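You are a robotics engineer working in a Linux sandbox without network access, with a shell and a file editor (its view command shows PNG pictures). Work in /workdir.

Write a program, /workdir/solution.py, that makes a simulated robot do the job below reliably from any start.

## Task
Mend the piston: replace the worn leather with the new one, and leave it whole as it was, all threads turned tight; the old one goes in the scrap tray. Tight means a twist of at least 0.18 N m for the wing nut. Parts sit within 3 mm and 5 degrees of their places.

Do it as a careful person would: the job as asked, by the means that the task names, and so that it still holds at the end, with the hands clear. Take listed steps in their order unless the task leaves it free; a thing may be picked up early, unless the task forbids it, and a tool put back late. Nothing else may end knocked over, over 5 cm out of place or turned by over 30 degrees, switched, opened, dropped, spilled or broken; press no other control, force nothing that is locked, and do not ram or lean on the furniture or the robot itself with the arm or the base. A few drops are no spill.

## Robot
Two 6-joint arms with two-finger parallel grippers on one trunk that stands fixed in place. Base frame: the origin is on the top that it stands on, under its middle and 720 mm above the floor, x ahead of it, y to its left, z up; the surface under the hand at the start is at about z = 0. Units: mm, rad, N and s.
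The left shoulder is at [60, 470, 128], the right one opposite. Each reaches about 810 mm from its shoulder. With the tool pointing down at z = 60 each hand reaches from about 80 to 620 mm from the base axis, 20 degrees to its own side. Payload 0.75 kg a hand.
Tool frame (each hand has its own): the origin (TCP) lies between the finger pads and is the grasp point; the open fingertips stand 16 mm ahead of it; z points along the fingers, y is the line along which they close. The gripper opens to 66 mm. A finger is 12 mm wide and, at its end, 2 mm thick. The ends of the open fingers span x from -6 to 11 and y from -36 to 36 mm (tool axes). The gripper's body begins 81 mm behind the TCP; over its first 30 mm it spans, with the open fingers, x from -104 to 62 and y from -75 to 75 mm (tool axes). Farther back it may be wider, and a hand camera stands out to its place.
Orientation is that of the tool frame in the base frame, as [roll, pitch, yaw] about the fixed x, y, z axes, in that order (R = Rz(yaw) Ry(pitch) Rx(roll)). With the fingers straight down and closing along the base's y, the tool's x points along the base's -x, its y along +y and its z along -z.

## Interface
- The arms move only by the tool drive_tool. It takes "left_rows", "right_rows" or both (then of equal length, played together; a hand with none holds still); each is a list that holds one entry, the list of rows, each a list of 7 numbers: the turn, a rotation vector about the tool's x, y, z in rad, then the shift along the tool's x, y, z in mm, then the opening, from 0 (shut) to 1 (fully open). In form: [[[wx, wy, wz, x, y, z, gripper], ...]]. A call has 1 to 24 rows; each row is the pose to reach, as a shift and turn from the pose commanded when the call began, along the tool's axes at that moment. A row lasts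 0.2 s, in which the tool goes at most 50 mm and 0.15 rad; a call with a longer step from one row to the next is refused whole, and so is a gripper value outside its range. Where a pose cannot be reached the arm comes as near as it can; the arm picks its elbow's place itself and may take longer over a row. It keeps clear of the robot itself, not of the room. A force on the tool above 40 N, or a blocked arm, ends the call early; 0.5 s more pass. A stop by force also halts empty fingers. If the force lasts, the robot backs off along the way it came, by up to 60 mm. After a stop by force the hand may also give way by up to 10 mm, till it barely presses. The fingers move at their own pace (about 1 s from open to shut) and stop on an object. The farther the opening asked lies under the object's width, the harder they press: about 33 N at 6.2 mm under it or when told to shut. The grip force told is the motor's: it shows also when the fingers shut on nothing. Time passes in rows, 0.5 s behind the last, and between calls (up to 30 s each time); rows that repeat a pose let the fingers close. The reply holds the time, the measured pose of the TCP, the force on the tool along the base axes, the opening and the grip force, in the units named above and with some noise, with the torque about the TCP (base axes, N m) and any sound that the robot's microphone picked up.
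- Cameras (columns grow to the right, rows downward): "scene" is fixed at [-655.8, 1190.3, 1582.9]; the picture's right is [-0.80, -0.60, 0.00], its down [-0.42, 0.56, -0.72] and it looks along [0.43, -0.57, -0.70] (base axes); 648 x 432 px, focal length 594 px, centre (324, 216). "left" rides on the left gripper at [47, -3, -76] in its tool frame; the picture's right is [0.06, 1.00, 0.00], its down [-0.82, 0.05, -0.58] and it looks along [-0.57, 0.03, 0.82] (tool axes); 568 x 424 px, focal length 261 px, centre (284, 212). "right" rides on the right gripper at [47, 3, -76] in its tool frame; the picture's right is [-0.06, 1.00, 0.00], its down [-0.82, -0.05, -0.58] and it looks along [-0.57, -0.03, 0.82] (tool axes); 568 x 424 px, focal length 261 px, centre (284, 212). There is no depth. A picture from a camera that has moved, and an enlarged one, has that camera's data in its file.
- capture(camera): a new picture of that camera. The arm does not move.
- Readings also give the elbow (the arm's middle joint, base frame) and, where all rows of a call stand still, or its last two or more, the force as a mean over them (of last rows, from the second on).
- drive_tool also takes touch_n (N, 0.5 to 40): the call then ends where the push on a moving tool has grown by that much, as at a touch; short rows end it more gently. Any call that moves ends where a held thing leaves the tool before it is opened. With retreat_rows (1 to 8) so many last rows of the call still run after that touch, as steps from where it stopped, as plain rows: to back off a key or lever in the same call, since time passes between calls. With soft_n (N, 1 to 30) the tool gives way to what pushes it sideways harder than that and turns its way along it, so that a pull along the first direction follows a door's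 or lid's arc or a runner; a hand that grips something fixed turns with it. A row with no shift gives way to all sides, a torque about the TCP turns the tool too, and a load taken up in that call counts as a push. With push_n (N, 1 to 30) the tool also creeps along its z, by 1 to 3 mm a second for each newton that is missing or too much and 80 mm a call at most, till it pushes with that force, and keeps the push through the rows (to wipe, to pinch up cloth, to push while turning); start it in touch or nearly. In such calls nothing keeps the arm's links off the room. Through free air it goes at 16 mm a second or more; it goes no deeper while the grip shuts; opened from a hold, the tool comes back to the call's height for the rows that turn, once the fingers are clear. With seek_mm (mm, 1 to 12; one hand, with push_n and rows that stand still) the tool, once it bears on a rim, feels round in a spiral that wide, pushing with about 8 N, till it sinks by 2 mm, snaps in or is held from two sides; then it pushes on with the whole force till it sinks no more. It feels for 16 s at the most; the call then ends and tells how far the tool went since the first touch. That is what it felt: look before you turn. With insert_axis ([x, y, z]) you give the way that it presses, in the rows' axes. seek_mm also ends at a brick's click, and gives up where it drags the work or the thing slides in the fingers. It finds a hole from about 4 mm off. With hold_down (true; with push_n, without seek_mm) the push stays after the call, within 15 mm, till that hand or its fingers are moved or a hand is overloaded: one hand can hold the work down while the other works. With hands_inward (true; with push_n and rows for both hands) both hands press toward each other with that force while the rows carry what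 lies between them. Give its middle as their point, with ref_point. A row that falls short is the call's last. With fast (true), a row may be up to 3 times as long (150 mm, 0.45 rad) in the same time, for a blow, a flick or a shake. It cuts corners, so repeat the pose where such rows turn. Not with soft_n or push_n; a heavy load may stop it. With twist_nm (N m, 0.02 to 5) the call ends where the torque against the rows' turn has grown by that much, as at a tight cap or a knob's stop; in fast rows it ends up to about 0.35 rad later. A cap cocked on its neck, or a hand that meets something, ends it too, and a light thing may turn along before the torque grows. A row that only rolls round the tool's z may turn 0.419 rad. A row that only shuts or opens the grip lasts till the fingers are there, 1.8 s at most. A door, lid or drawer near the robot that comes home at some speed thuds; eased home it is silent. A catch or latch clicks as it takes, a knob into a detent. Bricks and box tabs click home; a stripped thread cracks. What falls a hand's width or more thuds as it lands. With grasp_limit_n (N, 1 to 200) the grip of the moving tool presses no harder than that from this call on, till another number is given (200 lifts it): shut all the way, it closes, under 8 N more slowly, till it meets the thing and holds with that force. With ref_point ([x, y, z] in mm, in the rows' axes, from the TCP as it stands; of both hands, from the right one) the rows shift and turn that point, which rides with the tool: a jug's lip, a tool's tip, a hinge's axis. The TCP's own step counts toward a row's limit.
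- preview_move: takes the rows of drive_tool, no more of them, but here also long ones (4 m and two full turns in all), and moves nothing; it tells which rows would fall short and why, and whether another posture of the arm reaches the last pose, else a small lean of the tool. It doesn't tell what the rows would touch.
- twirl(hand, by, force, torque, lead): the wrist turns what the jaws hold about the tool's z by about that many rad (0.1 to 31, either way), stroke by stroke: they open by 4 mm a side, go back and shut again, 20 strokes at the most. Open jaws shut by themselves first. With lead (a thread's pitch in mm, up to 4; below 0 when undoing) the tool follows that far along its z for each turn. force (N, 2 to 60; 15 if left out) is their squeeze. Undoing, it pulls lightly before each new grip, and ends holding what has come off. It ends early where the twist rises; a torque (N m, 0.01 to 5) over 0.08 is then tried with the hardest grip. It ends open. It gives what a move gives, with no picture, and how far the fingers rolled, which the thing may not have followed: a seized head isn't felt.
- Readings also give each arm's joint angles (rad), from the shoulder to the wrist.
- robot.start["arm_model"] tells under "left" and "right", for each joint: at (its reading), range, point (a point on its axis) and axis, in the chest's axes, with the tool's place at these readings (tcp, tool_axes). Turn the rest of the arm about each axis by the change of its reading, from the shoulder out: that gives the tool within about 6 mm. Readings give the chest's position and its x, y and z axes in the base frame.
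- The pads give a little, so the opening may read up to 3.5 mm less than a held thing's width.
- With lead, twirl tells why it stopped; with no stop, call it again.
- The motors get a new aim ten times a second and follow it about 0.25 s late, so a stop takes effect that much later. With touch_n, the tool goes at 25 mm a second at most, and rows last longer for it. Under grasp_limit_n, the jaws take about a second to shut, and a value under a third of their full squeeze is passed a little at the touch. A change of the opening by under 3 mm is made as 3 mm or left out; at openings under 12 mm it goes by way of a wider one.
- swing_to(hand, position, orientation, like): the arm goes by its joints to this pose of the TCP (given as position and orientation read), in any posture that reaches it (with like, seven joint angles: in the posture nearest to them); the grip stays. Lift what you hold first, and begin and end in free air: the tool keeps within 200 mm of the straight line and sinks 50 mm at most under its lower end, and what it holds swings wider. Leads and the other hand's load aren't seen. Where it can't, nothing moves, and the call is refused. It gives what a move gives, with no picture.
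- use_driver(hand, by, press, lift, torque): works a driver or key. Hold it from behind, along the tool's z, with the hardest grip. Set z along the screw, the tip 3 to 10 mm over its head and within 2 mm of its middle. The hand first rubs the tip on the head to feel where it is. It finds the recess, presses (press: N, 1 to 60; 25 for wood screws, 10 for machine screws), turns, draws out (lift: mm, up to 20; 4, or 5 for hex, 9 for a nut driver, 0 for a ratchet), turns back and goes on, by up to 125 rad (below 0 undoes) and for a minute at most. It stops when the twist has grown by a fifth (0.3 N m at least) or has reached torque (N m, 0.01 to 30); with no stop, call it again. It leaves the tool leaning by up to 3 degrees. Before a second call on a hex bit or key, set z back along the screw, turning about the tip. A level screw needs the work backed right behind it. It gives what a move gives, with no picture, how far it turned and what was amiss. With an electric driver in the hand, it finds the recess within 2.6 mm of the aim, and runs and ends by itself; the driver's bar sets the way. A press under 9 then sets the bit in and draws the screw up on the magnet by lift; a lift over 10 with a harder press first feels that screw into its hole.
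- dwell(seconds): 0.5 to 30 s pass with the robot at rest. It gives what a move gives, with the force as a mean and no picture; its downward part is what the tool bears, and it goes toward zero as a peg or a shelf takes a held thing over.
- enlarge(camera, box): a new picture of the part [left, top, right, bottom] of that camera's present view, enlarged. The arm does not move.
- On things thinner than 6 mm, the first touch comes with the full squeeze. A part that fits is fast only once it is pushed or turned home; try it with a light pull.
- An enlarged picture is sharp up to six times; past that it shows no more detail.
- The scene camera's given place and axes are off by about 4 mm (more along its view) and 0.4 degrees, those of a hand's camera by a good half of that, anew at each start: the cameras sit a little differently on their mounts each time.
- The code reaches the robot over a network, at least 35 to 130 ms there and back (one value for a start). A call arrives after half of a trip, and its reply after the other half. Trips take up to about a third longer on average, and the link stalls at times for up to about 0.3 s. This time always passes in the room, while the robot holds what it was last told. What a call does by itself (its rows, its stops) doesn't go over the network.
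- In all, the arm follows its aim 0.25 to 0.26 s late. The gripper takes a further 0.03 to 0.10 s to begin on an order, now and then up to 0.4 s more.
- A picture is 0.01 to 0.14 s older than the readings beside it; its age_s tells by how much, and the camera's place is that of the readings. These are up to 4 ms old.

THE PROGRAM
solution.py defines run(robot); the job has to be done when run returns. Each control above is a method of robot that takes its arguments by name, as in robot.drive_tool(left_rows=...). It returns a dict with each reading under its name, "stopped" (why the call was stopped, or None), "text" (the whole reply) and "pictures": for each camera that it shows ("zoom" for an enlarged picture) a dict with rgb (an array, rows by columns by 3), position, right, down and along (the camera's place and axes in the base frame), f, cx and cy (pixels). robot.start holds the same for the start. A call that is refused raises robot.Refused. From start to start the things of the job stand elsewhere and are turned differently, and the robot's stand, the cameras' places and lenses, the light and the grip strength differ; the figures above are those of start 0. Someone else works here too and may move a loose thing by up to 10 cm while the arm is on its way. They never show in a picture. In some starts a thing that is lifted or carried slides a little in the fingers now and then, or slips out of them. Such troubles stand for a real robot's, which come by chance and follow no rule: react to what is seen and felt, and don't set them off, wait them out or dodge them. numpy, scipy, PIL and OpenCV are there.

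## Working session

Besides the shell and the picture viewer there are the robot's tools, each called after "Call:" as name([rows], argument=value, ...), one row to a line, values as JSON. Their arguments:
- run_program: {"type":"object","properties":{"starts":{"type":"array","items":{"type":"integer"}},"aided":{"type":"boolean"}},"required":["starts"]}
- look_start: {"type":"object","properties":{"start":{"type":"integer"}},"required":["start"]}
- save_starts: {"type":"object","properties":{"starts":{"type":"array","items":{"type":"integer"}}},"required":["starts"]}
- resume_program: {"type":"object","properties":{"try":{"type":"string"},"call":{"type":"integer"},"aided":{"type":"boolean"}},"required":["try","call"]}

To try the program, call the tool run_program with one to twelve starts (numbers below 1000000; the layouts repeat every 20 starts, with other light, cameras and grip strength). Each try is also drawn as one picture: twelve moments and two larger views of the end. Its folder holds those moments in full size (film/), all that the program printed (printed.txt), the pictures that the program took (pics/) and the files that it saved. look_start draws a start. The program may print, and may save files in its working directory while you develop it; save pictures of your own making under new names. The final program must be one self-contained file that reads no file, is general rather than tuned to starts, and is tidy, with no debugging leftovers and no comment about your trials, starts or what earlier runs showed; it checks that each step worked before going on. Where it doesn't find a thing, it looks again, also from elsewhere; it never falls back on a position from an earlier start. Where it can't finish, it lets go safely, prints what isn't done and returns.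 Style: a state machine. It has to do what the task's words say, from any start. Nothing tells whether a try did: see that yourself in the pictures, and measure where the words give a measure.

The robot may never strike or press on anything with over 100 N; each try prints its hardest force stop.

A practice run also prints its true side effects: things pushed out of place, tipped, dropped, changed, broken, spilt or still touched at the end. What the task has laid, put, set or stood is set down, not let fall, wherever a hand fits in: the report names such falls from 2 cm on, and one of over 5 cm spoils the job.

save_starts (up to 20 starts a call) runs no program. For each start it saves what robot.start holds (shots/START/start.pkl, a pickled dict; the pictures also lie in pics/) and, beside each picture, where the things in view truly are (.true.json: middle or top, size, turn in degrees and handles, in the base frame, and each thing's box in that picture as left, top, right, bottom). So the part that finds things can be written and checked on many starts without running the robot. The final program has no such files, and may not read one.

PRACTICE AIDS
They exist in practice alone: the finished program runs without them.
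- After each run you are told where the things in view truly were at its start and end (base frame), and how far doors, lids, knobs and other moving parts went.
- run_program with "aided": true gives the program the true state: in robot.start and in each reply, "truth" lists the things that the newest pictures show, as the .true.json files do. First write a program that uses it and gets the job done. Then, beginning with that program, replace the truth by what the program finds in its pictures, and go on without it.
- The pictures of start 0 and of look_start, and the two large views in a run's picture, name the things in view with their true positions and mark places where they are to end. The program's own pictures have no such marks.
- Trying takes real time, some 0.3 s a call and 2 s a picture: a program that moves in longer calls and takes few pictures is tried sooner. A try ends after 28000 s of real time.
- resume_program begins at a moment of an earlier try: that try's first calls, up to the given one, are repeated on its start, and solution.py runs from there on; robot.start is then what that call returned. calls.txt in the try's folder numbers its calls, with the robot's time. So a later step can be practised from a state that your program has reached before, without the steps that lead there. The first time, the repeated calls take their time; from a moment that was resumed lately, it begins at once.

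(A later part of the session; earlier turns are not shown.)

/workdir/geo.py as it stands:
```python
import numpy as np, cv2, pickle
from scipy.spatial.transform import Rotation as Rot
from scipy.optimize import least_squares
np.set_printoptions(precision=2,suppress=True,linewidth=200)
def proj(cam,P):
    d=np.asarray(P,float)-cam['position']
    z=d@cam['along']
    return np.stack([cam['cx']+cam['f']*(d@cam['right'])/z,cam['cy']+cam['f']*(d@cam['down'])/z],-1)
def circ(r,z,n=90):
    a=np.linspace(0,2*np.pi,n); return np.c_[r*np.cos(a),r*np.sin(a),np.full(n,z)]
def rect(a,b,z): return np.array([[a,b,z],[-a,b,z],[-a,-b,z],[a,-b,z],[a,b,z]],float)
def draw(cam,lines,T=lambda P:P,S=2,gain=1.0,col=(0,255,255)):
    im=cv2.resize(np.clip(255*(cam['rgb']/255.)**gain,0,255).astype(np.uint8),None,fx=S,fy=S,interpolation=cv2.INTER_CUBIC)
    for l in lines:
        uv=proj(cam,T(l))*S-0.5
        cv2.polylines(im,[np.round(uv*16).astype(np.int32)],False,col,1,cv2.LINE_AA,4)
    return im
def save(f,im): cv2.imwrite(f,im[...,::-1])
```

View /workdir/tmp/a.png

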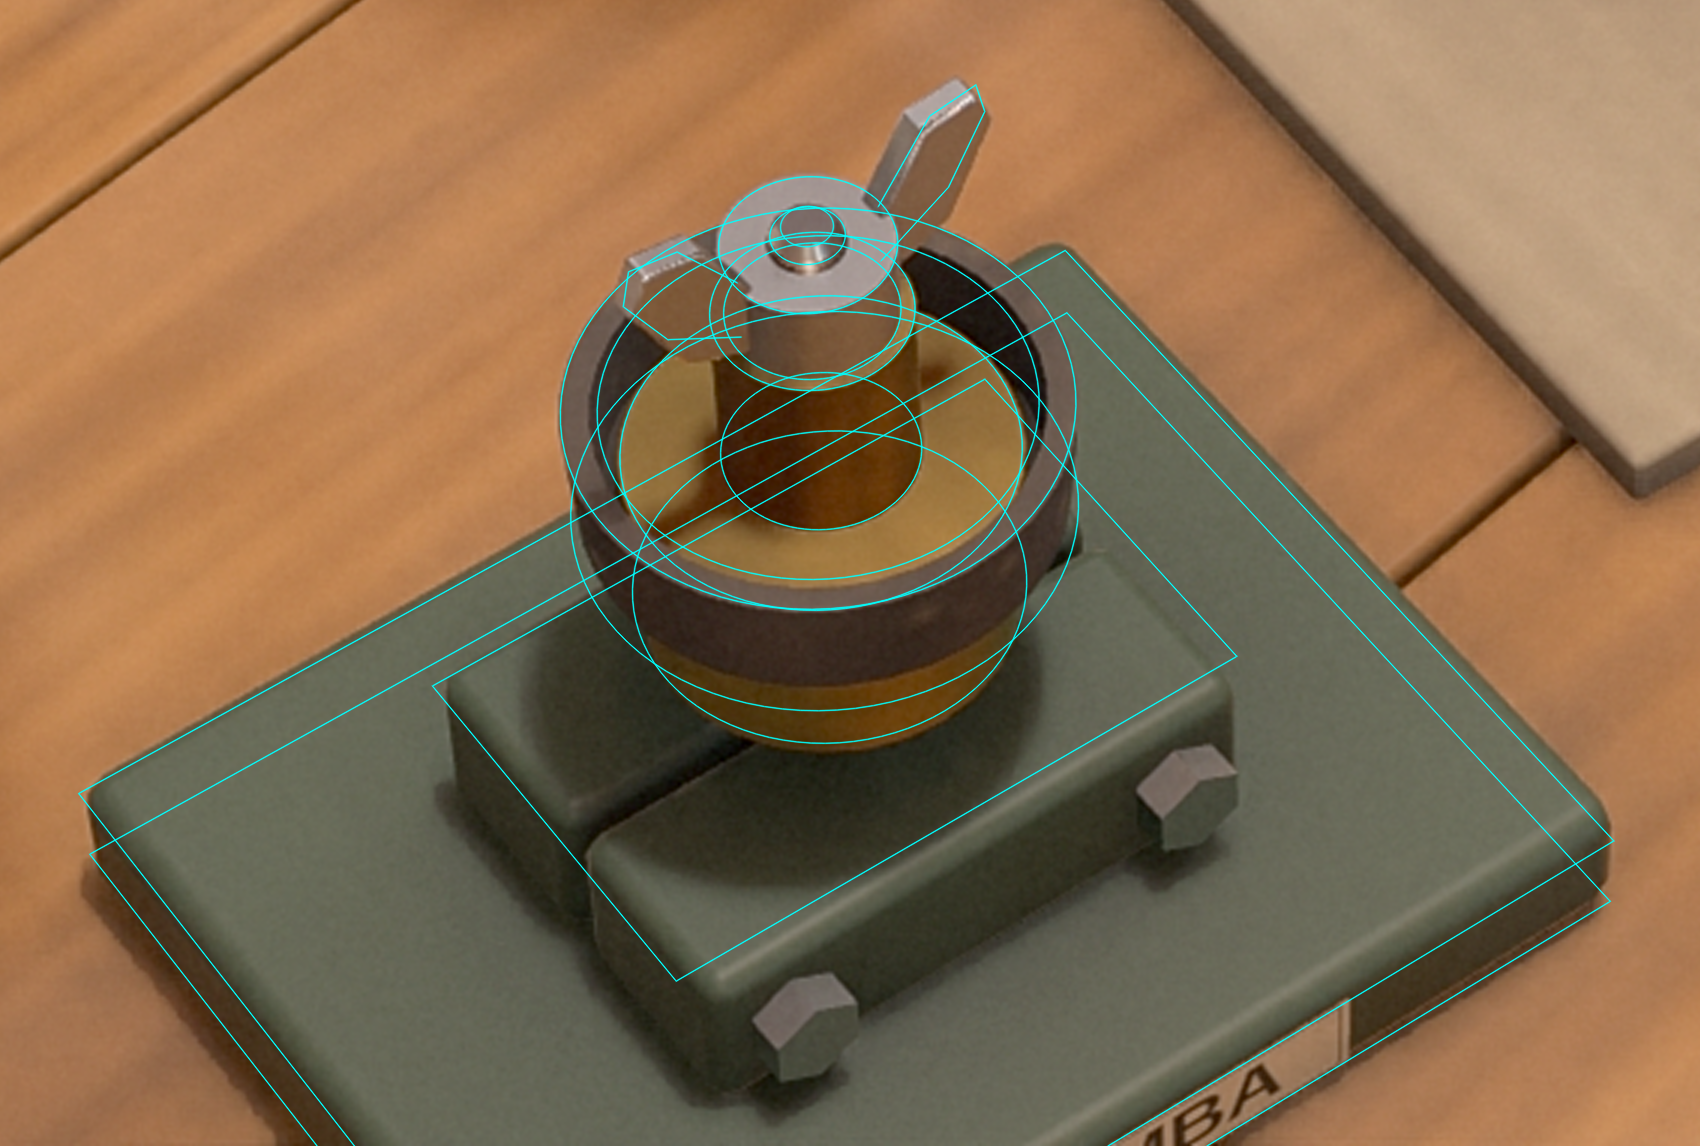

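```bash
cd /workdir; cat > t2.py <<'EOF'
from geo import *
import json
print('start | wood rgb, lRG lGB | plate | board | leather rim | tray   (differences to wood)')
for s in range(20):
    d=pickle.load(open(f'shots/{s}/start.pkl','rb')); cam=d['pictures']['scene']
    T={t['name']:t for t in json.load(open(f'shots/{s}/pics/000_scene.true.json'))['things']}
    im=cam['rgb'].astype(float)
    def col(name,P):
        t=T[name]; R=Rot.from_euler('z',t['yaw'],degrees=True).as_matrix(); c=np.array(t['centre']);c[2]=0
        uv=proj(cam,P@R.T+c).astype(int); ok=(uv[:,0]<648)&(uv[:,1]<432)&(uv.min(1)>=0); v=im[uv[ok,1],uv[ok,0]]+2
        return np.median(v,0),np.array([np.median(np.log(v[:,0]/v[:,1])),np.median(np.log(v[:,1]/v[:,2]))])
    g=np.random.default_rng(0).uniform(-1,1,(400,3))
    w=col('clamped piston rod',np.r_[circ(105,0),circ(115,0)])
    o=[col('clamped piston rod',g*[60,45,0]+[0,0,14]),col('spares board',g*[70,100,0]+[0,0,8]),col('new leather',g*[15,15,0]+[0,0,20]),col('scrap tray',g*[50,50,0]+[0,0,4])]
    print(s,w[0],w[1],*['| %.2f %s'%(x[0].sum()/w[0].sum(),x[1]-w[1]) for x in o])
EOF
python3 t2.py
```

```text
start | wood rgb, lRG lGB | plate | board | leather rim | tray   (differences to wood)
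0 [144. 106.  70.] [0.35 0.47] | 0.63 [-0.47 -0.28] | 1.35 [-0.22 -0.27] | 1.04 [0.04 0.06] | 1.32 [-0.3  -0.43]
1 [161.  99.  57.] [0.49 0.55] | 0.56 [-0.51 -0.3 ] | 0.91 [-0.2  -0.25] | 0.85 [0.09 0.19] | 1.16 [-0.34 -0.49]
2 [217.  137.   77.5] [0.45 0.58] | 0.53 [-0.5 -0.3] | 1.22 [-0.24 -0.29] | 0.87 [0.05 0.1 ] | 1.66 [-0.4  -0.49]
3 [123.5  75.5  45. ] [0.49 0.52] | 0.52 [-0.61 -0.33] | 1.36 [-0.28 -0.35] | 0.89 [0.1  0.14] | 1.12 [-0.38 -0.57]
4 [130.  82.  48.] [0.47 0.53] | 0.53 [-0.56 -0.33] | 1.10 [-0.26 -0.33] | 0.95 [0.07 0.07] | 1.19 [-0.39 -0.58]
5 [127.5  75.5  41. ] [0.54 0.6 ] | 0.48 [-0.54 -0.31] | 1.43 [-0.29 -0.37] | 0.95 [0.06 0.05] | 2.14 [-0.38 -0.53]
6 [130.  83.  47.] [0.46 0.58] | 0.54 [-0.52 -0.31] | 1.25 [-0.24 -0.3 ] | 1.09 [0.08 0.06] | 1.33 [-0.36 -0.51]
7 [143.  88.  51.] [0.49 0.54] | 0.51 [-0.53 -0.29] | 1.02 [-0.22 -0.27] | 0.55 [0.21 0.39] | 1.51 [-0.36 -0.47]
8 [137.5  92.   53. ] [0.42 0.54] | 0.54 [-0.52 -0.3 ] | 1.29 [-0.24 -0.29] | 0.98 [0.05 0.09] | 1.31 [-0.32 -0.46]
9 [152.5  97.   53.5] [0.46 0.57] | 0.56 [-0.55 -0.33] | 1.36 [-0.28 -0.32] | 1.14 [0.03 0.03] | 1.13 [-0.35 -0.52]
10 [149.   89.5  48. ] [0.49 0.62] | 0.54 [-0.49 -0.31] | 1.23 [-0.26 -0.31] | 0.52 [0.21 0.35] | 1.14 [-0.31 -0.47]
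11 [141.   88.5  47. ] [0.45 0.61] | 0.52 [-0.56 -0.33] | 1.37 [-0.28 -0.34] | 1.10 [0.06 0.07] | 2.06 [-0.44 -0.58]
12 [147.   91.5  51. ] [0.47 0.58] | 0.55 [-0.54 -0.32] | 1.31 [-0.26 -0.3 ] | 1.13 [0.03 0.07] | 1.70 [-0.39 -0.52]
13 [147.  95.  55.] [0.43 0.54] | 0.54 [-0.57 -0.31] | 1.43 [-0.28 -0.34] | 1.10 [0.05 0.05] | 1.27 [-0.38 -0.56]
14 [126.5  79.   42. ] [0.51 0.61] | 0.52 [-0.53 -0.31] | 1.54 [-0.3  -0.35] | 1.10 [0.07 0.11] | 1.14 [-0.3  -0.49]
15 [135.5  85.   43. ] [0.44 0.66] | 0.53 [-0.56 -0.33] | 1.30 [-0.24 -0.34] | 1.18 [0.04 0.01] | 1.30 [-0.37 -0.56]
16 [165. 111.  76.] [0.39 0.37] | 0.67 [-0.44 -0.28] | 1.18 [-0.24 -0.23] | 0.72 [0.14 0.15] | 1.11 [-0.26 -0.37]
17 [121.  74.  40.] [0.5 0.6] | 0.47 [-0.55 -0.32] | 1.39 [-0.29 -0.36] | 0.91 [0.06 0.09] | 1.81 [-0.4  -0.55]
18 [154.   93.5  48. ] [0.5  0.62] | 0.53 [-0.58 -0.32] | 1.17 [-0.27 -0.36] | 0.51 [-0.28 -0.46] | 1.62 [-0.41 -0.57]
19 [140.  84.  42.] [0.5  0.68] | 0.51 [-0.55 -0.33] | 1.27 [-0.27 -0.35] | 1.14 [0.03 0.03] | 1.02 [-0.34 -0.57]
```

```bash
cd /workdir; cat > vis0.py <<'EOF'
import cv2
import numpy as np
from scipy.spatial.transform import Rotation as Rot

UP = np.array([0.0, 0.0, 1.0])


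def unit(v):
    return v / np.linalg.norm(v, axis=-1, keepdims=True)


def turn(vector):
    return Rot.from_rotvec(vector).as_matrix()


class Pose:
    def __init__(self, p, R=np.eye(3)):
        self.p, self.R = np.array(p, float), np.array(R, float)

    def __matmul__(self, other):
        return Pose(self.out(other.p), self.R @ other.R)

    def inv(self):
        return Pose(-self.R.T @ self.p, self.R.T)

    def out(self, points):
        return np.asarray(points, float) @ self.R.T + self.p

    def into(self, points):
        return (np.asarray(points, float) - self.p) @ self.R


class View:
    def __init__(self, picture):
        axes = np.column_stack([picture[k] for k in ("right", "down", "along")])
        self.pose = Pose(picture["position"], Rot.from_matrix(axes).as_matrix())
        self.f, self.centre = picture["f"], np.array([picture["cx"], picture["cy"]])
        self.rgb = cv2.GaussianBlur(picture["rgb"].astype(np.float32), (0, 0), 0.7)
        self.log = np.log(self.rgb + 12)
        self.red = self.rgb[..., 0] - self.rgb[..., 1]
        self.free = np.ones(self.rgb.shape[:2], np.float32)

    def project(self, points):
        q = self.pose.into(points)
        return self.centre + self.f * q[..., :2] / np.maximum(q[..., 2:], 1.0)

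    def read(self, image, uv):
        flat = (uv.reshape(-1, 2) - 0.5).astype(np.float32)
        pad = -len(flat) % 1024
        grid = np.pad(flat, ((0, pad), (0, 0))).reshape(-1, 1024, 2)
        got = cv2.remap(image, grid, None, cv2.INTER_LINEAR, borderValue=0)
        return got.reshape(-1, *image.shape[2:])[:len(flat)].reshape(uv.shape[:-1] + image.shape[2:])


PLATE = dict(a=70.0, b=55.0, top=14.0, rho=3.0)


class Shape:
    def __init__(self, rings=(), solids=(), plate=False):
        self.rings, self.solids, self.plate = rings, solids, plate

    def hides(self, points, eye):
        ray = unit(eye - points)
        q = points[:, None] + ray[:, None] * np.r_[np.arange(0.8, 30, 1.0), np.arange(30, 130, 3.0)][:, None]
        r, z = np.hypot(q[..., 0], q[..., 1]), q[..., 2]
        hidden = np.zeros(len(points), bool)
        for r0, r1, z0, z1 in self.solids:
            hidden |= ((r > r0 + 0.1) & (r < r1 - 0.1) & (z > z0 + 0.1) & (z < z1 - 0.1)).any(1)
        return hidden

    def edges(self, eye):
        P, T, K = [], [], []
        for i, (r, z) in enumerate(self.rings):
            a = np.linspace(0, 2 * np.pi, int(16 + 2 * r), endpoint=False)
            P.append(np.c_[r * np.cos(a), r * np.sin(a), np.full(len(a), z)])
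            T.append(np.c_[-np.sin(a), np.cos(a), 0 * a])
            K.append(np.full(len(a), i))
        if self.plate:
            a, b, top, rho = PLATE.values()
            for n, reach, half in (([1, 0, 0], a, b), ([0, 1, 0], b, a), ([-1, 0, 0], a, b), ([0, -1, 0], b, a)):
                n = np.array(n, float)
                t = np.cross(UP, n)
                m = unit(np.cross(t, eye - n * reach - UP * top / 2))
                m *= np.sign(m @ n)
                mid = n * (reach - rho) + UP * (top - rho if m[2] > 0 else rho) + rho * m
                s = np.arange(6 - half, half - 5, 3.0)
                P.append(mid + s[:, None] * t)
                T.append(np.tile(t, (len(s), 1)))
                K.append(np.full(len(s), -1))
        P, T, K = map(np.concatenate, (P, T, K))
        seen = ~self.hides(P, eye)
        return P[seen], T[seen], K[seen]


def match(view, shape, pose, reach):
    P, T, K = shape.edges(pose.into(view.pose.p))
    W = pose.out(P)
    uv = view.project(W)
    t = unit(view.project(pose.out(P + 0.1 * T)) - uv)
    n = np.c_[-t[:, 1], t[:, 0]]
    q = view.pose.into(W)
    scale = view.f / q[:, 2]
    span = max(2.5, reach * np.median(scale))
    s = np.arange(-np.ceil(span) - 1, np.ceil(span) + 1.1, 0.5)
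    line = uv[:, None] + s[:, None] * n[:, None]
    band = line[:, :, None] + np.array([-1.0, 0, 1])[:, None] * t[:, None, None]
    prof = view.read(view.log, band).mean(2)
    grad = np.linalg.norm(prof[:, 2:] - prof[:, :-2], axis=-1)
    red = view.read(view.red, band).mean(2)
    grad = np.where(K[:, None] < 0, np.maximum(red[:, 2:] - red[:, :-2], 0) / 50, grad)
    s = s[1:-1]
    a, b, c = grad[:, :-2], grad[:, 1:-1], grad[:, 2:]
    merit = np.where((b > a) & (b >= c), b, 0) * np.exp(-(s[1:-1] / span) ** 2)
    i, j = np.arange(len(P)), merit.argmax(1)
    a, b, c = a[i, j], b[i, j], c[i, j]
    off = s[1:-1][j] + 0.25 * (a - c) / np.minimum(a - 2 * b + c, -1e-6)
    free = view.read(view.free, line).min(1) > 0.99
    weight = np.where(merit[i, j] > 0, b * b / (b * b + 0.04 ** 2), 0) * free
    g = np.c_[n, -(n * q[:, :2]).sum(1) / q[:, 2]] @ view.pose.R.T
    J = np.c_[g, np.cross(W - pose.p, g)]
    return J, off / scale, weight, K, free, uv + off[:, None] * n


def fit(views, shape, guess, spread, reaches):
    pose = guess
    prior = np.diag(1 / np.square(spread))
    for reach in reaches:
        J, e, w, K, free, _ = map(np.concatenate, zip(*[match(v, shape, pose, reach) for v in views]))
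        drift = np.r_[pose.p - guess.p, Rot.from_matrix(pose.R @ guess.R.T).as_rotvec()]
        step = np.zeros(6)
        for soft in (reach, reach / 2, reach / 3, reach / 4):
            u = w / (1 + ((e - J @ step) / soft) ** 2) ** 2
            step = np.linalg.solve((J.T * u) @ J + prior, (J.T * u) @ e - prior @ drift)
        pose = Pose(pose.p + step[:3], turn(step[3:]) @ pose.R)
    return pose, (e - J @ step, w, K, free)


def wood_chroma(view):
    rgb = view.rgb[::4, ::4].reshape(-1, 3) + 2
    c = np.log(rgb[:, :2] / rgb[:, 1:])
    return np.median(c[(c[:, 0] > 0.25) & (c[:, 1] > 0.3) & (rgb[:, 0] > 70)], 0)


def find_plate(view, centre, half):
    c = np.log((view.rgb[..., :2] + 2) / (view.rgb[..., 1:] + 2)) - wood_chroma(view)
    green = ((c[..., 0] < -0.38) & (c[..., 1] > -0.45) & (view.rgb[..., 1] > 15)).astype(np.float32) * view.free
    wood = ((np.abs(c[..., 0]) < 0.2) & (np.abs(c[..., 1]) < 0.25)).astype(np.float32) * view.free
    s = np.arange(-half - 100, half + 100, 2.0)
    X, Y = np.meshgrid(centre[0] + s, centre[1] + s)
    uv = view.project(np.stack([X, Y, np.full(X.shape, 10.0)], -1))
    green, wood = view.read(green.astype(np.float32), uv), view.read(wood.astype(np.float32), uv)
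    k = np.arange(-50, 51) * 2.0
    best = (-9,)
    for yaw in np.radians(np.arange(0, 180, 4)):
        u = np.abs(k * np.cos(yaw) + k[:, None] * np.sin(yaw))
        v = np.abs(-k * np.sin(yaw) + k[:, None] * np.cos(yaw))
        d = np.maximum(u - 70, v - 55)
        inner, outer = ((d < 0) & (d > -22)).astype(np.float32), ((d > 0) & (d < 14)).astype(np.float32)
        score = (cv2.matchTemplate(green - wood, inner / inner.sum(), cv2.TM_CCORR)
                 + cv2.matchTemplate(wood - green, outer / outer.sum(), cv2.TM_CCORR))
        i, j = np.unravel_index(score.argmax(), score.shape)
        if score[i, j] > best[0]:
            best = (score[i, j], Pose([X[i + 50, j + 50], Y[i + 50, j + 50], 0], turn(UP * yaw)))
    return best
EOF
cat > t3.py <<'EOF'
from geo import *
from vis0 import *
import sys
SOL=[(0,22,55,70),(24.5,28,70,88),(0,28,70,74),(0,22,74,80),(0,11,80,104),(0,9.5,104,115)]
plate=Shape(solids=SOL,plate=True)
full=Shape([(28,88),(24.5,88),(22,80),(9.5,115),(11,104)],SOL,True)
ims=[]
for run in sys.argv[1:]:
  L=pickle.load(open(f'runs/{run}/log.pkl','rb'))
  t=[t for t in L[0][1]['truth'] if t['name']=='clamped piston rod'][0]
  for i,(tag,r) in enumerate(L):
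    if tag[0] not in 'vL' or 'survey' in tag: continue
    (h,pic),=r['pictures'].items()
    v=View(pic)
    sc,g=find_plate(v,t['centre'],40)
    p1,_=fit([v],plate,g,[20,20,20,.1,.1,.1],[10,6,4,3,2])
    p2,(e,w,K,fr)=fit([v],full,p1,[20,20,20,.1,.1,.1],[2,1.5,1.5,1.2])
    ok=(w>.5)&(abs(e)<.8)
    tool=Rot.from_euler('xyz',r[h+'_orientation']).as_matrix(); tp=np.array(r[h+'_position'])
    Tt=Pose([*t['centre'][:2],0],turn(UP*np.radians(t['yaw'])))
    if Tt.R[:,0]@p2.R[:,0]<0: Tt=Pose(Tt.p,Tt.R@turn(UP*np.pi))
    E=Tt@p2.inv()
    print(tag.ljust(16),'%.2f'%sc,'rot err',np.degrees(Rot.from_matrix(E.R).as_rotvec()),'tcp err',E.out(tp)-tp,'plate-only tilt',np.degrees(Rot.from_matrix(p1.R@p2.R.T).as_rotvec())[:2],'res',np.array([np.median(e[(K==k)&ok]) for k in range(-1,5)]),'%.2f %.2f'%(ok.mean(),e[ok].std()))
    if len(ims)<6:
        im=draw(pic,[circ(*x) for x in full.rings],p2.out,S=3,gain=.7)
        for q in match(v,full,p2,1.2)[5]: cv2.circle(im,tuple((q*3).astype(int)),1,(255,0,255),-1)
        ims.append(im[:760,530:1170])
save('tmp/a.png',np.vstack([np.hstack(ims[:3]),np.hstack(ims[3:6])]))
EOF
python3 t3.py 003_start1 003_start9 003_start13 2>&1 | grep -v -i warn
```

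```text
Traceback (most recent call last):
  File "/workdir/t3.py", line 19, in <module>
    tool=Rot.from_euler('xyz',r[h+'_orientation']).as_matrix(); tp=np.array(r[h+'_position'])
                              ~^^^^^^^^^^^^^^^^^^
KeyError: 'right_orientation'
```

View /workdir/tmp/a.png

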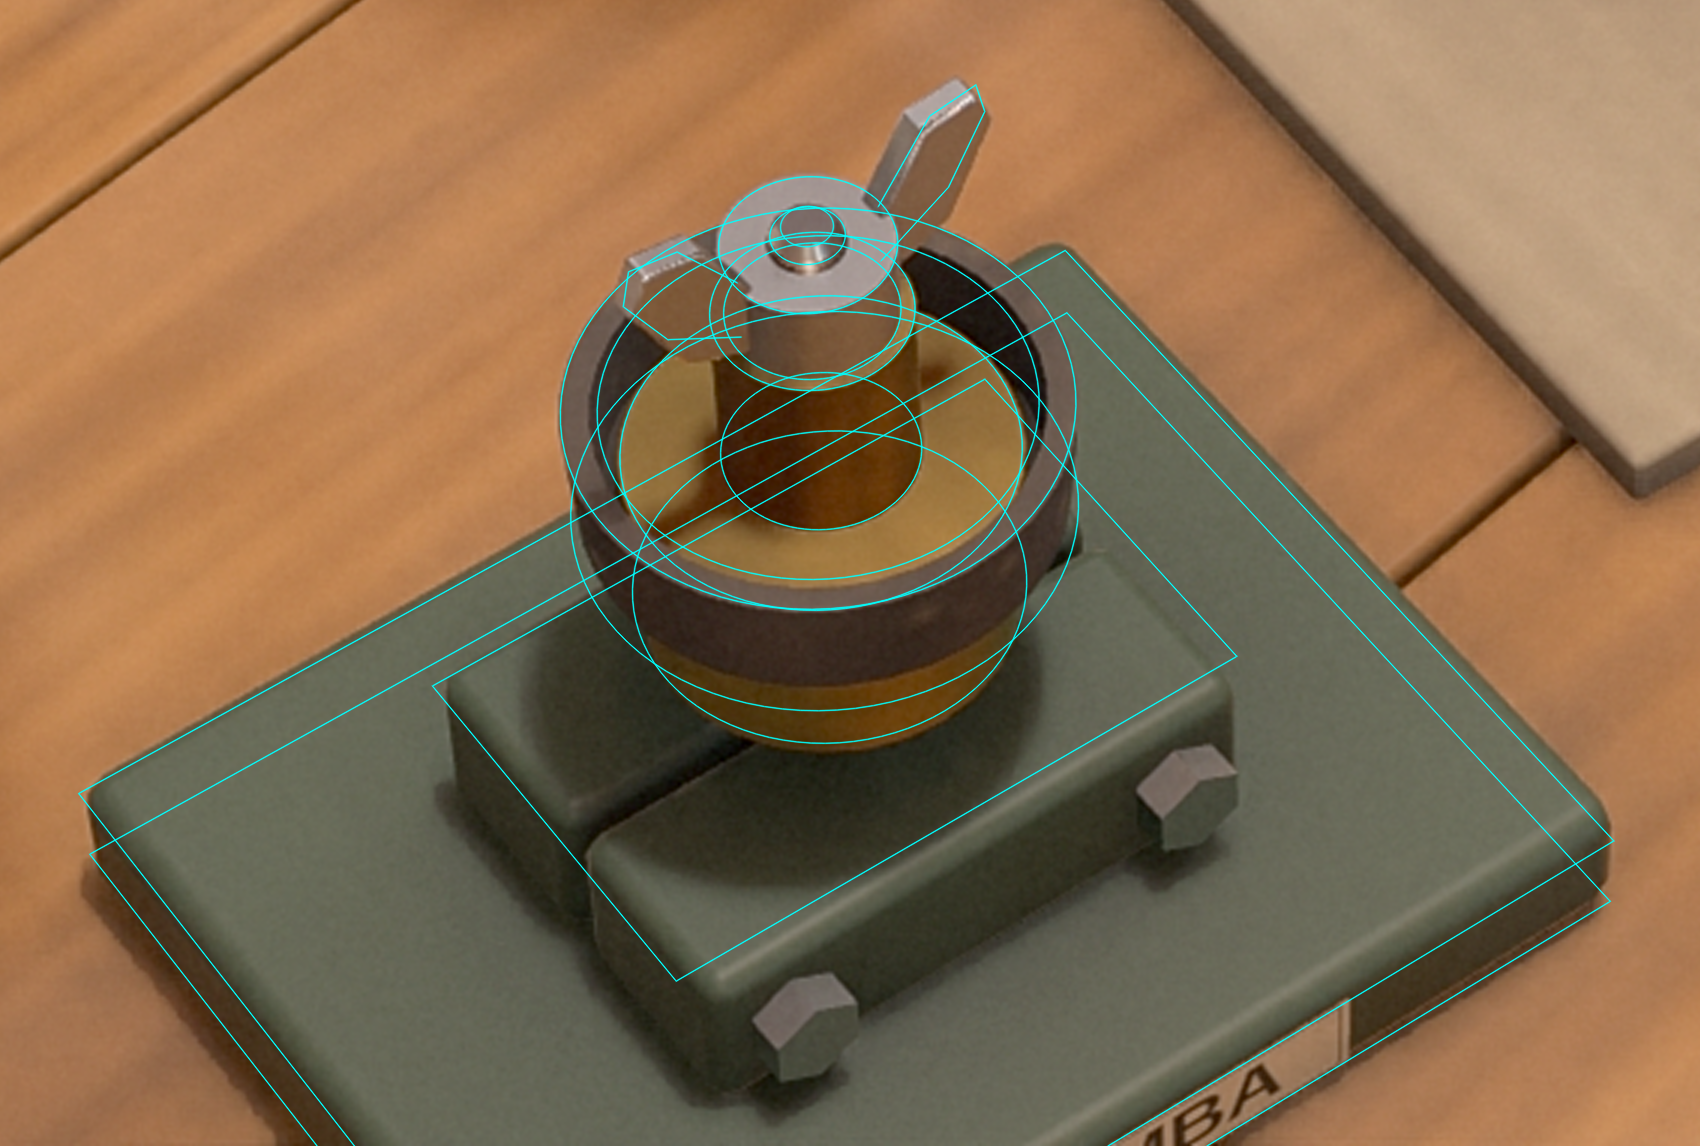

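```bash
cd /workdir; cat > t4.py <<'EOF'
from geo import *
from vis0 import *
for h in ('left','right'):
  A=[]
  for s in range(20):
    d=pickle.load(open(f'shots/{s}/start.pkl','rb'))
    T=Pose(d[h+'_position'],Rot.from_euler('xyz',d[h+'_orientation']).as_matrix())
    M=T.inv()@View(d['pictures'][h]).pose
    A.append(np.r_[M.p,np.degrees(Rot.from_matrix(M.R).as_rotvec())])
  A=np.array(A); print(h,A.mean(0),A.std(0)); print(A[:6])
EOF
python3 t4.py
python3 - <<'EOF'
s=open('/workdir/t3.py').read()
s=s.replace("tool=Rot.from_euler('xyz',r[h+'_orientation']).as_matrix(); tp=np.array(r[h+'_position'])","d=L[0][1]; M=Pose(d[h+'_position'],Rot.from_euler('xyz',d[h+'_orientation']).as_matrix()).inv()@View(d['pictures'][h]).pose; tp=(v.pose@M.inv()).p")
open('/workdir/t3.py','w').write(s)
EOF
python3 t3.py 003_start1 003_start9 003_start13 2>&1 | grep -v -i warn
```

```text
left [ 46.92  -2.83 -76.49 -28.07 -26.44  83.62] [0.34 0.33 0.15 0.08 0.05 0.07]
[[ 46.83  -2.61 -76.41 -28.13 -26.44  83.64]
 [ 47.13  -3.22 -76.61 -28.12 -26.45  83.56]
 [ 46.63  -2.41 -76.41 -28.06 -26.47  83.61]
 [ 46.63  -2.52 -76.31 -28.13 -26.48  83.63]
 [ 46.33  -3.31 -76.53 -28.26 -26.4   83.55]
 [ 47.23  -2.86 -76.61 -28.07 -26.5   83.58]]
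right [ 46.94   2.84 -75.3  -26.86 -28.53  90.21] [0.64 0.66 0.13 0.08 0.05 0.07]
[[ 46.98   3.47 -75.32 -26.95 -28.52  90.16]
 [ 46.78   1.63 -75.4  -26.88 -28.6   90.14]
 [ 46.83   3.38 -75.41 -26.87 -28.52  90.21]
 [ 46.63   3.43 -75.32 -26.91 -28.54  90.23]
 [ 46.07   3.18 -75.29 -26.98 -28.58  90.11]
 [ 48.12   2.63 -75.29 -26.87 -28.52  90.18]]
v0_40_220_0      1.13 rot err [-0.41 -3.49  1.89] tcp err [-6.83  4.92 -3.38] plate-only tilt [ 0.13 -0.04] res [-0.01 -0.15  0.09 -0.07 -0.4   0.01] 0.64 0.33
v0_40_165_0      1.18 rot err [-0.72 -3.2   2.25] tcp err [-4.67  6.1  -3.59] plate-only tilt [0.15 0.04] res [-0.01  0.11  0.18 -0.25 -0.21  0.05] 0.68 0.34
v0_0_165_0       0.92 rot err [-0.39 -1.92  2.29] tcp err [ 0.07  3.65 -3.17] plate-only tilt [0.21 0.3 ] res [ 0.06 -0.16 -0.27  0.08 -0.09 -0.14] 0.82 0.25
v45_40_165_0     1.05 rot err [-0.65 -1.62  2.39] tcp err [ 1.41  4.74 -1.94] plate-only tilt [-0.11  0.38] res [ 0.12 -0.41 -0.34 -0.03 -0.18 -0.04] 0.87 0.31
v90_40_165_0     1.09 rot err [-1.01 -1.94  2.38] tcp err [ 0.86  5.44 -1.77] plate-only tilt [-1.05  0.04] res [ 0.07 -0.38 -0.17  0.04  0.05 -0.11] 0.91 0.31
v135_40_165_0    0.81 rot err [-0.99 -2.64  2.42] tcp err [-0.5   6.12 -2.12] plate-only tilt [-0.45 -0.77] res [ 0.01 -0.4  -0.29  0.12  0.11 -0.19] 0.88 0.31
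v90_40_165_0     1.09 rot err [-1.09 -1.98  2.42] tcp err [ 0.76  5.44 -1.32] plate-only tilt [-1.16 -0.1 ] res [ 0.06 -0.32 -0.19  0.06  0.04 -0.15] 0.89 0.29
v0_40_165_0      1.30 rot err [-0.87 -3.1   2.27] tcp err [-4.45  6.05 -3.5 ] plate-only tilt [ 0.06 -0.02] res [ 0.   -0.15  0.17 -0.14 -0.04  0.06] 0.66 0.33
v-45_40_165_0    0.89 rot err [ 0.33 -1.34  1.98] tcp err [ 0.16  3.59 -1.95] plate-only tilt [-0.24  1.1 ] res [ 0.01 -0.27 -0.15  0.2   0.08  0.01] 0.89 0.29
v-85_40_165_0    1.07 rot err [ 0.33 -2.17  1.97] tcp err [-1.45  3.89 -1.76] plate-only tilt [0.87 0.02] res [ 0.09 -0.31 -0.27  0.15  0.02  0.13] 0.89 0.31
v0_40_165_0      1.23 rot err [-0.79 -3.06  2.29] tcp err [-4.4   5.97 -3.82] plate-only tilt [-0.07  0.32] res [-0.    0.01 -0.02 -0.01  0.04 -0.14] 0.65 0.30
v0_10_165_0.3    1.17 rot err [ 0.06 -1.87  1.97] tcp err [ 0.03  3.1  -4.93] plate-only tilt [0.31 0.4 ] res [ 0.06 -0.41 -0.27  0.24  0.05 -0.05] 0.91 0.28
v60_60_130_-0.5  1.23 rot err [-1.04 -3.33  2.7 ] tcp err [-3.42  6.87 -2.21] plate-only tilt [-0.48  0.31] res [ 0.05 -0.15  0.03 -0.07  0.07 -0.04] 0.62 0.33
L0_40_165_0      1.35 rot err [-0.91 -3.4  -1.54] tcp err [-5.51 -0.83  0.08] plate-only tilt [0.06 0.07] res [ 0.   -0.12  0.14 -0.16 -0.12  0.56] 0.65 0.33
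L-60_40_165_0    1.04 rot err [ 0.4  -1.95 -1.78] tcp err [ 2.91 -4.61  1.19] plate-only tilt [-0.12  0.19] res [ 0.03 -0.33 -0.26  0.19 -0.04  0.1 ] 0.85 0.31
L-60_0_140_0     0.89 rot err [ 0.16 -2.26 -1.73] tcp err [ 1.63 -3.87  0.7 ] plate-only tilt [ 0.8  -0.15] res [ 0.1  -0.42 -0.26  0.04 -0.05 -0.26] 0.86 0.30
v0_40_220_0      1.28 rot err [1.51 0.36 1.51] tcp err [-5.02  5.57 -2.62] plate-only tilt [ 0.28 -0.38] res [-0.04 -0.04  0.16  0.15  0.03  0.12] 0.63 0.30
v0_40_165_0      1.23 rot err [1.3  0.25 1.14] tcp err [-5.09  6.52 -2.87] plate-only tilt [-0.04 -0.21] res [-0.02  0.11 -0.02  0.05 -0.23  0.43] 0.66 0.34
v0_0_165_0       1.15 rot err [2.07 1.64 1.26] tcp err [ 0.76  3.95 -2.09] plate-only tilt [-0.03  0.49] res [ 0.05 -0.32 -0.32  0.2   0.03 -0.01] 0.88 0.31
v45_40_165_0     1.40 rot err [1.5  1.98 1.14] tcp err [ 0.01  8.16 -1.45] plate-only tilt [-0.25  1.04] res [ 0.09 -0.32 -0.31 -0.08  0.01 -0.01] 0.86 0.31
v90_40_165_0     1.43 rot err [1.15 1.49 1.08] tcp err [-3.07 10.02 -1.72] plate-only tilt [-0.53  0.22] res [ 0.1  -0.36 -0.26 -0.07 -0.03 -0.21] 0.91 0.32
v135_40_165_0    1.31 rot err [1.19 0.63 1.21] tcp err [-6.58  9.47 -1.72] plate-only tilt [-0.28 -0.48] res [ 0.05 -0.25 -0.32  0.04  0.11 -0.  ] 0.87 0.28
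v90_40_165_0     1.42 rot err [1.13 1.42 1.11] tcp err [-3.05 10.19 -1.72] plate-only tilt [-0.33  0.31] res [ 0.1  -0.35 -0.28 -0.05 -0.05 -0.07] 0.94 0.33
v0_40_165_0      1.26 rot err [1.32 0.66 1.06] tcp err [-4.07  6.51 -2.25] plate-only tilt [0.03 0.12] res [ 0.01 -0.26  0.03  0.13 -0.32  0.15] 0.63 0.31
v-45_40_165_0    1.23 rot err [2.42 0.29 1.52] tcp err [-5.78  1.   -2.16] plate-only tilt [ 0.19 -0.08] res [ 0.01 -0.2  -0.08 -0.4  -0.04 -0.42] 0.61 0.32
v-85_40_165_0    1.15 rot err [2.63 1.19 1.41] tcp err [-3.7  -0.5  -1.14] plate-only tilt [0.68 0.21] res [ 0.06 -0.34 -0.3   0.07  0.07  0.03] 0.94 0.33
v0_40_165_0      1.21 rot err [1.21 0.53 1.04] tcp err [-4.41  6.89 -2.9 ] plate-only tilt [ 0.08 -0.2 ] res [-0.01  0.03  0.13  0.03 -0.11 -0.12] 0.66 0.31
v0_10_165_0.3    1.45 rot err [2.67 1.43 0.79] tcp err [ 0.16  4.4  -2.02] plate-only tilt [0.1  0.42] res [ 0.05 -0.38 -0.34  0.33  0.11 -0.08] 0.89 0.31
v60_60_130_-0.5  1.18 rot err [1.15 0.8  0.91] tcp err [-1.85  8.05  0.33] plate-only tilt [-0.22  0.68] res [ 0.03 -0.07 -0.15 -0.18  0.02  0.27] 0.58 0.35
L0_40_165_0      1.28 rot err [ 1.32 -3.04 -1.  ] tcp err [ 0.58  7.61 -0.32] plate-only tilt [ 0.16 -0.45] res [-0.01 -0.02 -0.01 -0.03 -0.18  0.1 ] 0.65 0.30
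L-60_40_165_0    1.01 rot err [ 3.   -1.11 -1.28] tcp err [6.43 6.16 1.6 ] plate-only tilt [-0.11  0.82] res [ 0.04 -0.2  -0.25  0.25  0.05  0.08] 0.86 0.31
L-60_0_140_0     1.11 rot err [ 2.8  -1.36 -1.15] tcp err [5.45 6.55 0.74] plate-only tilt [0.62 0.29] res [ 0.12 -0.42 -0.27  0.04  0.16  0.  ] 0.88 0.31
v0_40_220_0      1.45 rot err [-1.65  0.28 -0.25] tcp err [ 6.26 -1.68 -1.04] plate-only tilt [-0.06  1.31] res [ 0.06 -0.39 -0.08  0.04  0.   -0.23] 0.83 0.33
v0_40_165_0      1.40 rot err [-1.61  0.2   0.14] tcp err [ 5.3  -1.49 -1.08] plate-only tilt [-0.2  1.2] res [ 0.04 -0.17 -0.06 -0.02 -0.1  -0.63] 0.81 0.30
v0_0_165_0       1.24 rot err [-1.61 -0.02 -0.03] tcp err [ 4.35 -1.27 -2.49] plate-only tilt [0.59 0.26] res [ 0.07 -0.44 -0.31  0.11  0.01 -0.05] 0.89 0.28
v45_40_165_0     1.32 rot err [-2.03  0.26 -0.02] tcp err [ 3.88 -0.85 -1.04] plate-only tilt [-0.07  0.91] res [ 0.06 -0.32 -0.16 -0.01 -0.14 -0.23] 0.84 0.28
v90_40_165_0     1.30 rot err [-2.57 -0.35  0.12] tcp err [ 2.16 -0.95 -1.57] plate-only tilt [-0.77 -0.  ] res [ 0.1  -0.4  -0.29 -0.08 -0.1  -0.02] 0.94 0.33
v135_40_165_0    1.19 rot err [-2.54 -0.97  0.  ] tcp err [ 0.42 -1.58 -1.75] plate-only tilt [-0.73 -0.12] res [ 0.08 -0.34 -0.31  0.1   0.05 -0.1 ] 0.92 0.33
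v90_40_165_0     1.27 rot err [-2.6  -0.4   0.17] tcp err [ 2.1  -0.89 -1.47] plate-only tilt [-0.77 -0.24] res [ 0.13 -0.42 -0.33 -0.06 -0.08 -0.15] 0.92 0.34
v0_40_165_0      1.40 rot err [-1.67  0.24  0.07] tcp err [ 5.11 -1.37 -0.96] plate-only tilt [-0.2   1.11] res [ 0.07 -0.12 -0.13 -0.03 -0.18 -0.09] 0.83 0.32
v-45_40_165_0    1.37 rot err [-0.95 -0.12 -0.06] tcp err [ 5.37 -3.08 -1.39] plate-only tilt [0.67 0.52] res [ 0.11 -0.39 -0.26 -0.09 -0.06 -0.09] 0.92 0.33
v-85_40_165_0    1.26 rot err [-0.79 -0.51 -0.23] tcp err [ 4.21 -4.43 -1.31] plate-only tilt [1.   0.02] res [ 0.12 -0.41 -0.26  0.01  0.05  0.09] 0.93 0.34
v0_40_165_0      1.36 rot err [-1.56  0.21  0.14] tcp err [ 5.01 -1.98 -1.36] plate-only tilt [-0.09  1.14] res [ 0.05 -0.18 -0.15 -0.09 -0.22 -0.09] 0.81 0.32
v0_10_165_0.3    1.46 rot err [-1.93  0.03  0.33] tcp err [ 2.97 -1.62 -2.98] plate-only tilt [0.27 0.12] res [ 0.05 -0.4  -0.32  0.17 -0.02 -0.19] 0.91 0.29
v60_60_130_-0.5  1.10 rot err [-2.89 -0.43  0.47] tcp err [-1.75  1.79 -2.57] plate-only tilt [-0.26  0.62] res [ 0.03  0.03 -0.03  0.01 -0.55 -0.34] 0.61 0.36
L0_40_165_0      1.36 rot err [-0.85 -1.36 -2.14] tcp err [-2.47 -6.21 -5.38] plate-only tilt [-0.23  1.12] res [ 0.05 -0.11 -0.07 -0.08  0.04 -0.61] 0.71 0.33
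L-60_40_165_0    1.23 rot err [-0.33 -1.29 -2.36] tcp err [-1.83 -6.45 -5.39] plate-only tilt [0.6 0.6] res [ 0.11 -0.27 -0.32 -0.05 -0.21  0.08] 0.88 0.33
L-60_0_140_0     0.98 rot err [-0.77 -1.63 -2.  ] tcp err [-2.54 -5.86 -6.12] plate-only tilt [0.93 0.47] res [ 0.1  -0.23 -0.39  0.11  0.02 -0.19] 0.76 0.34
```

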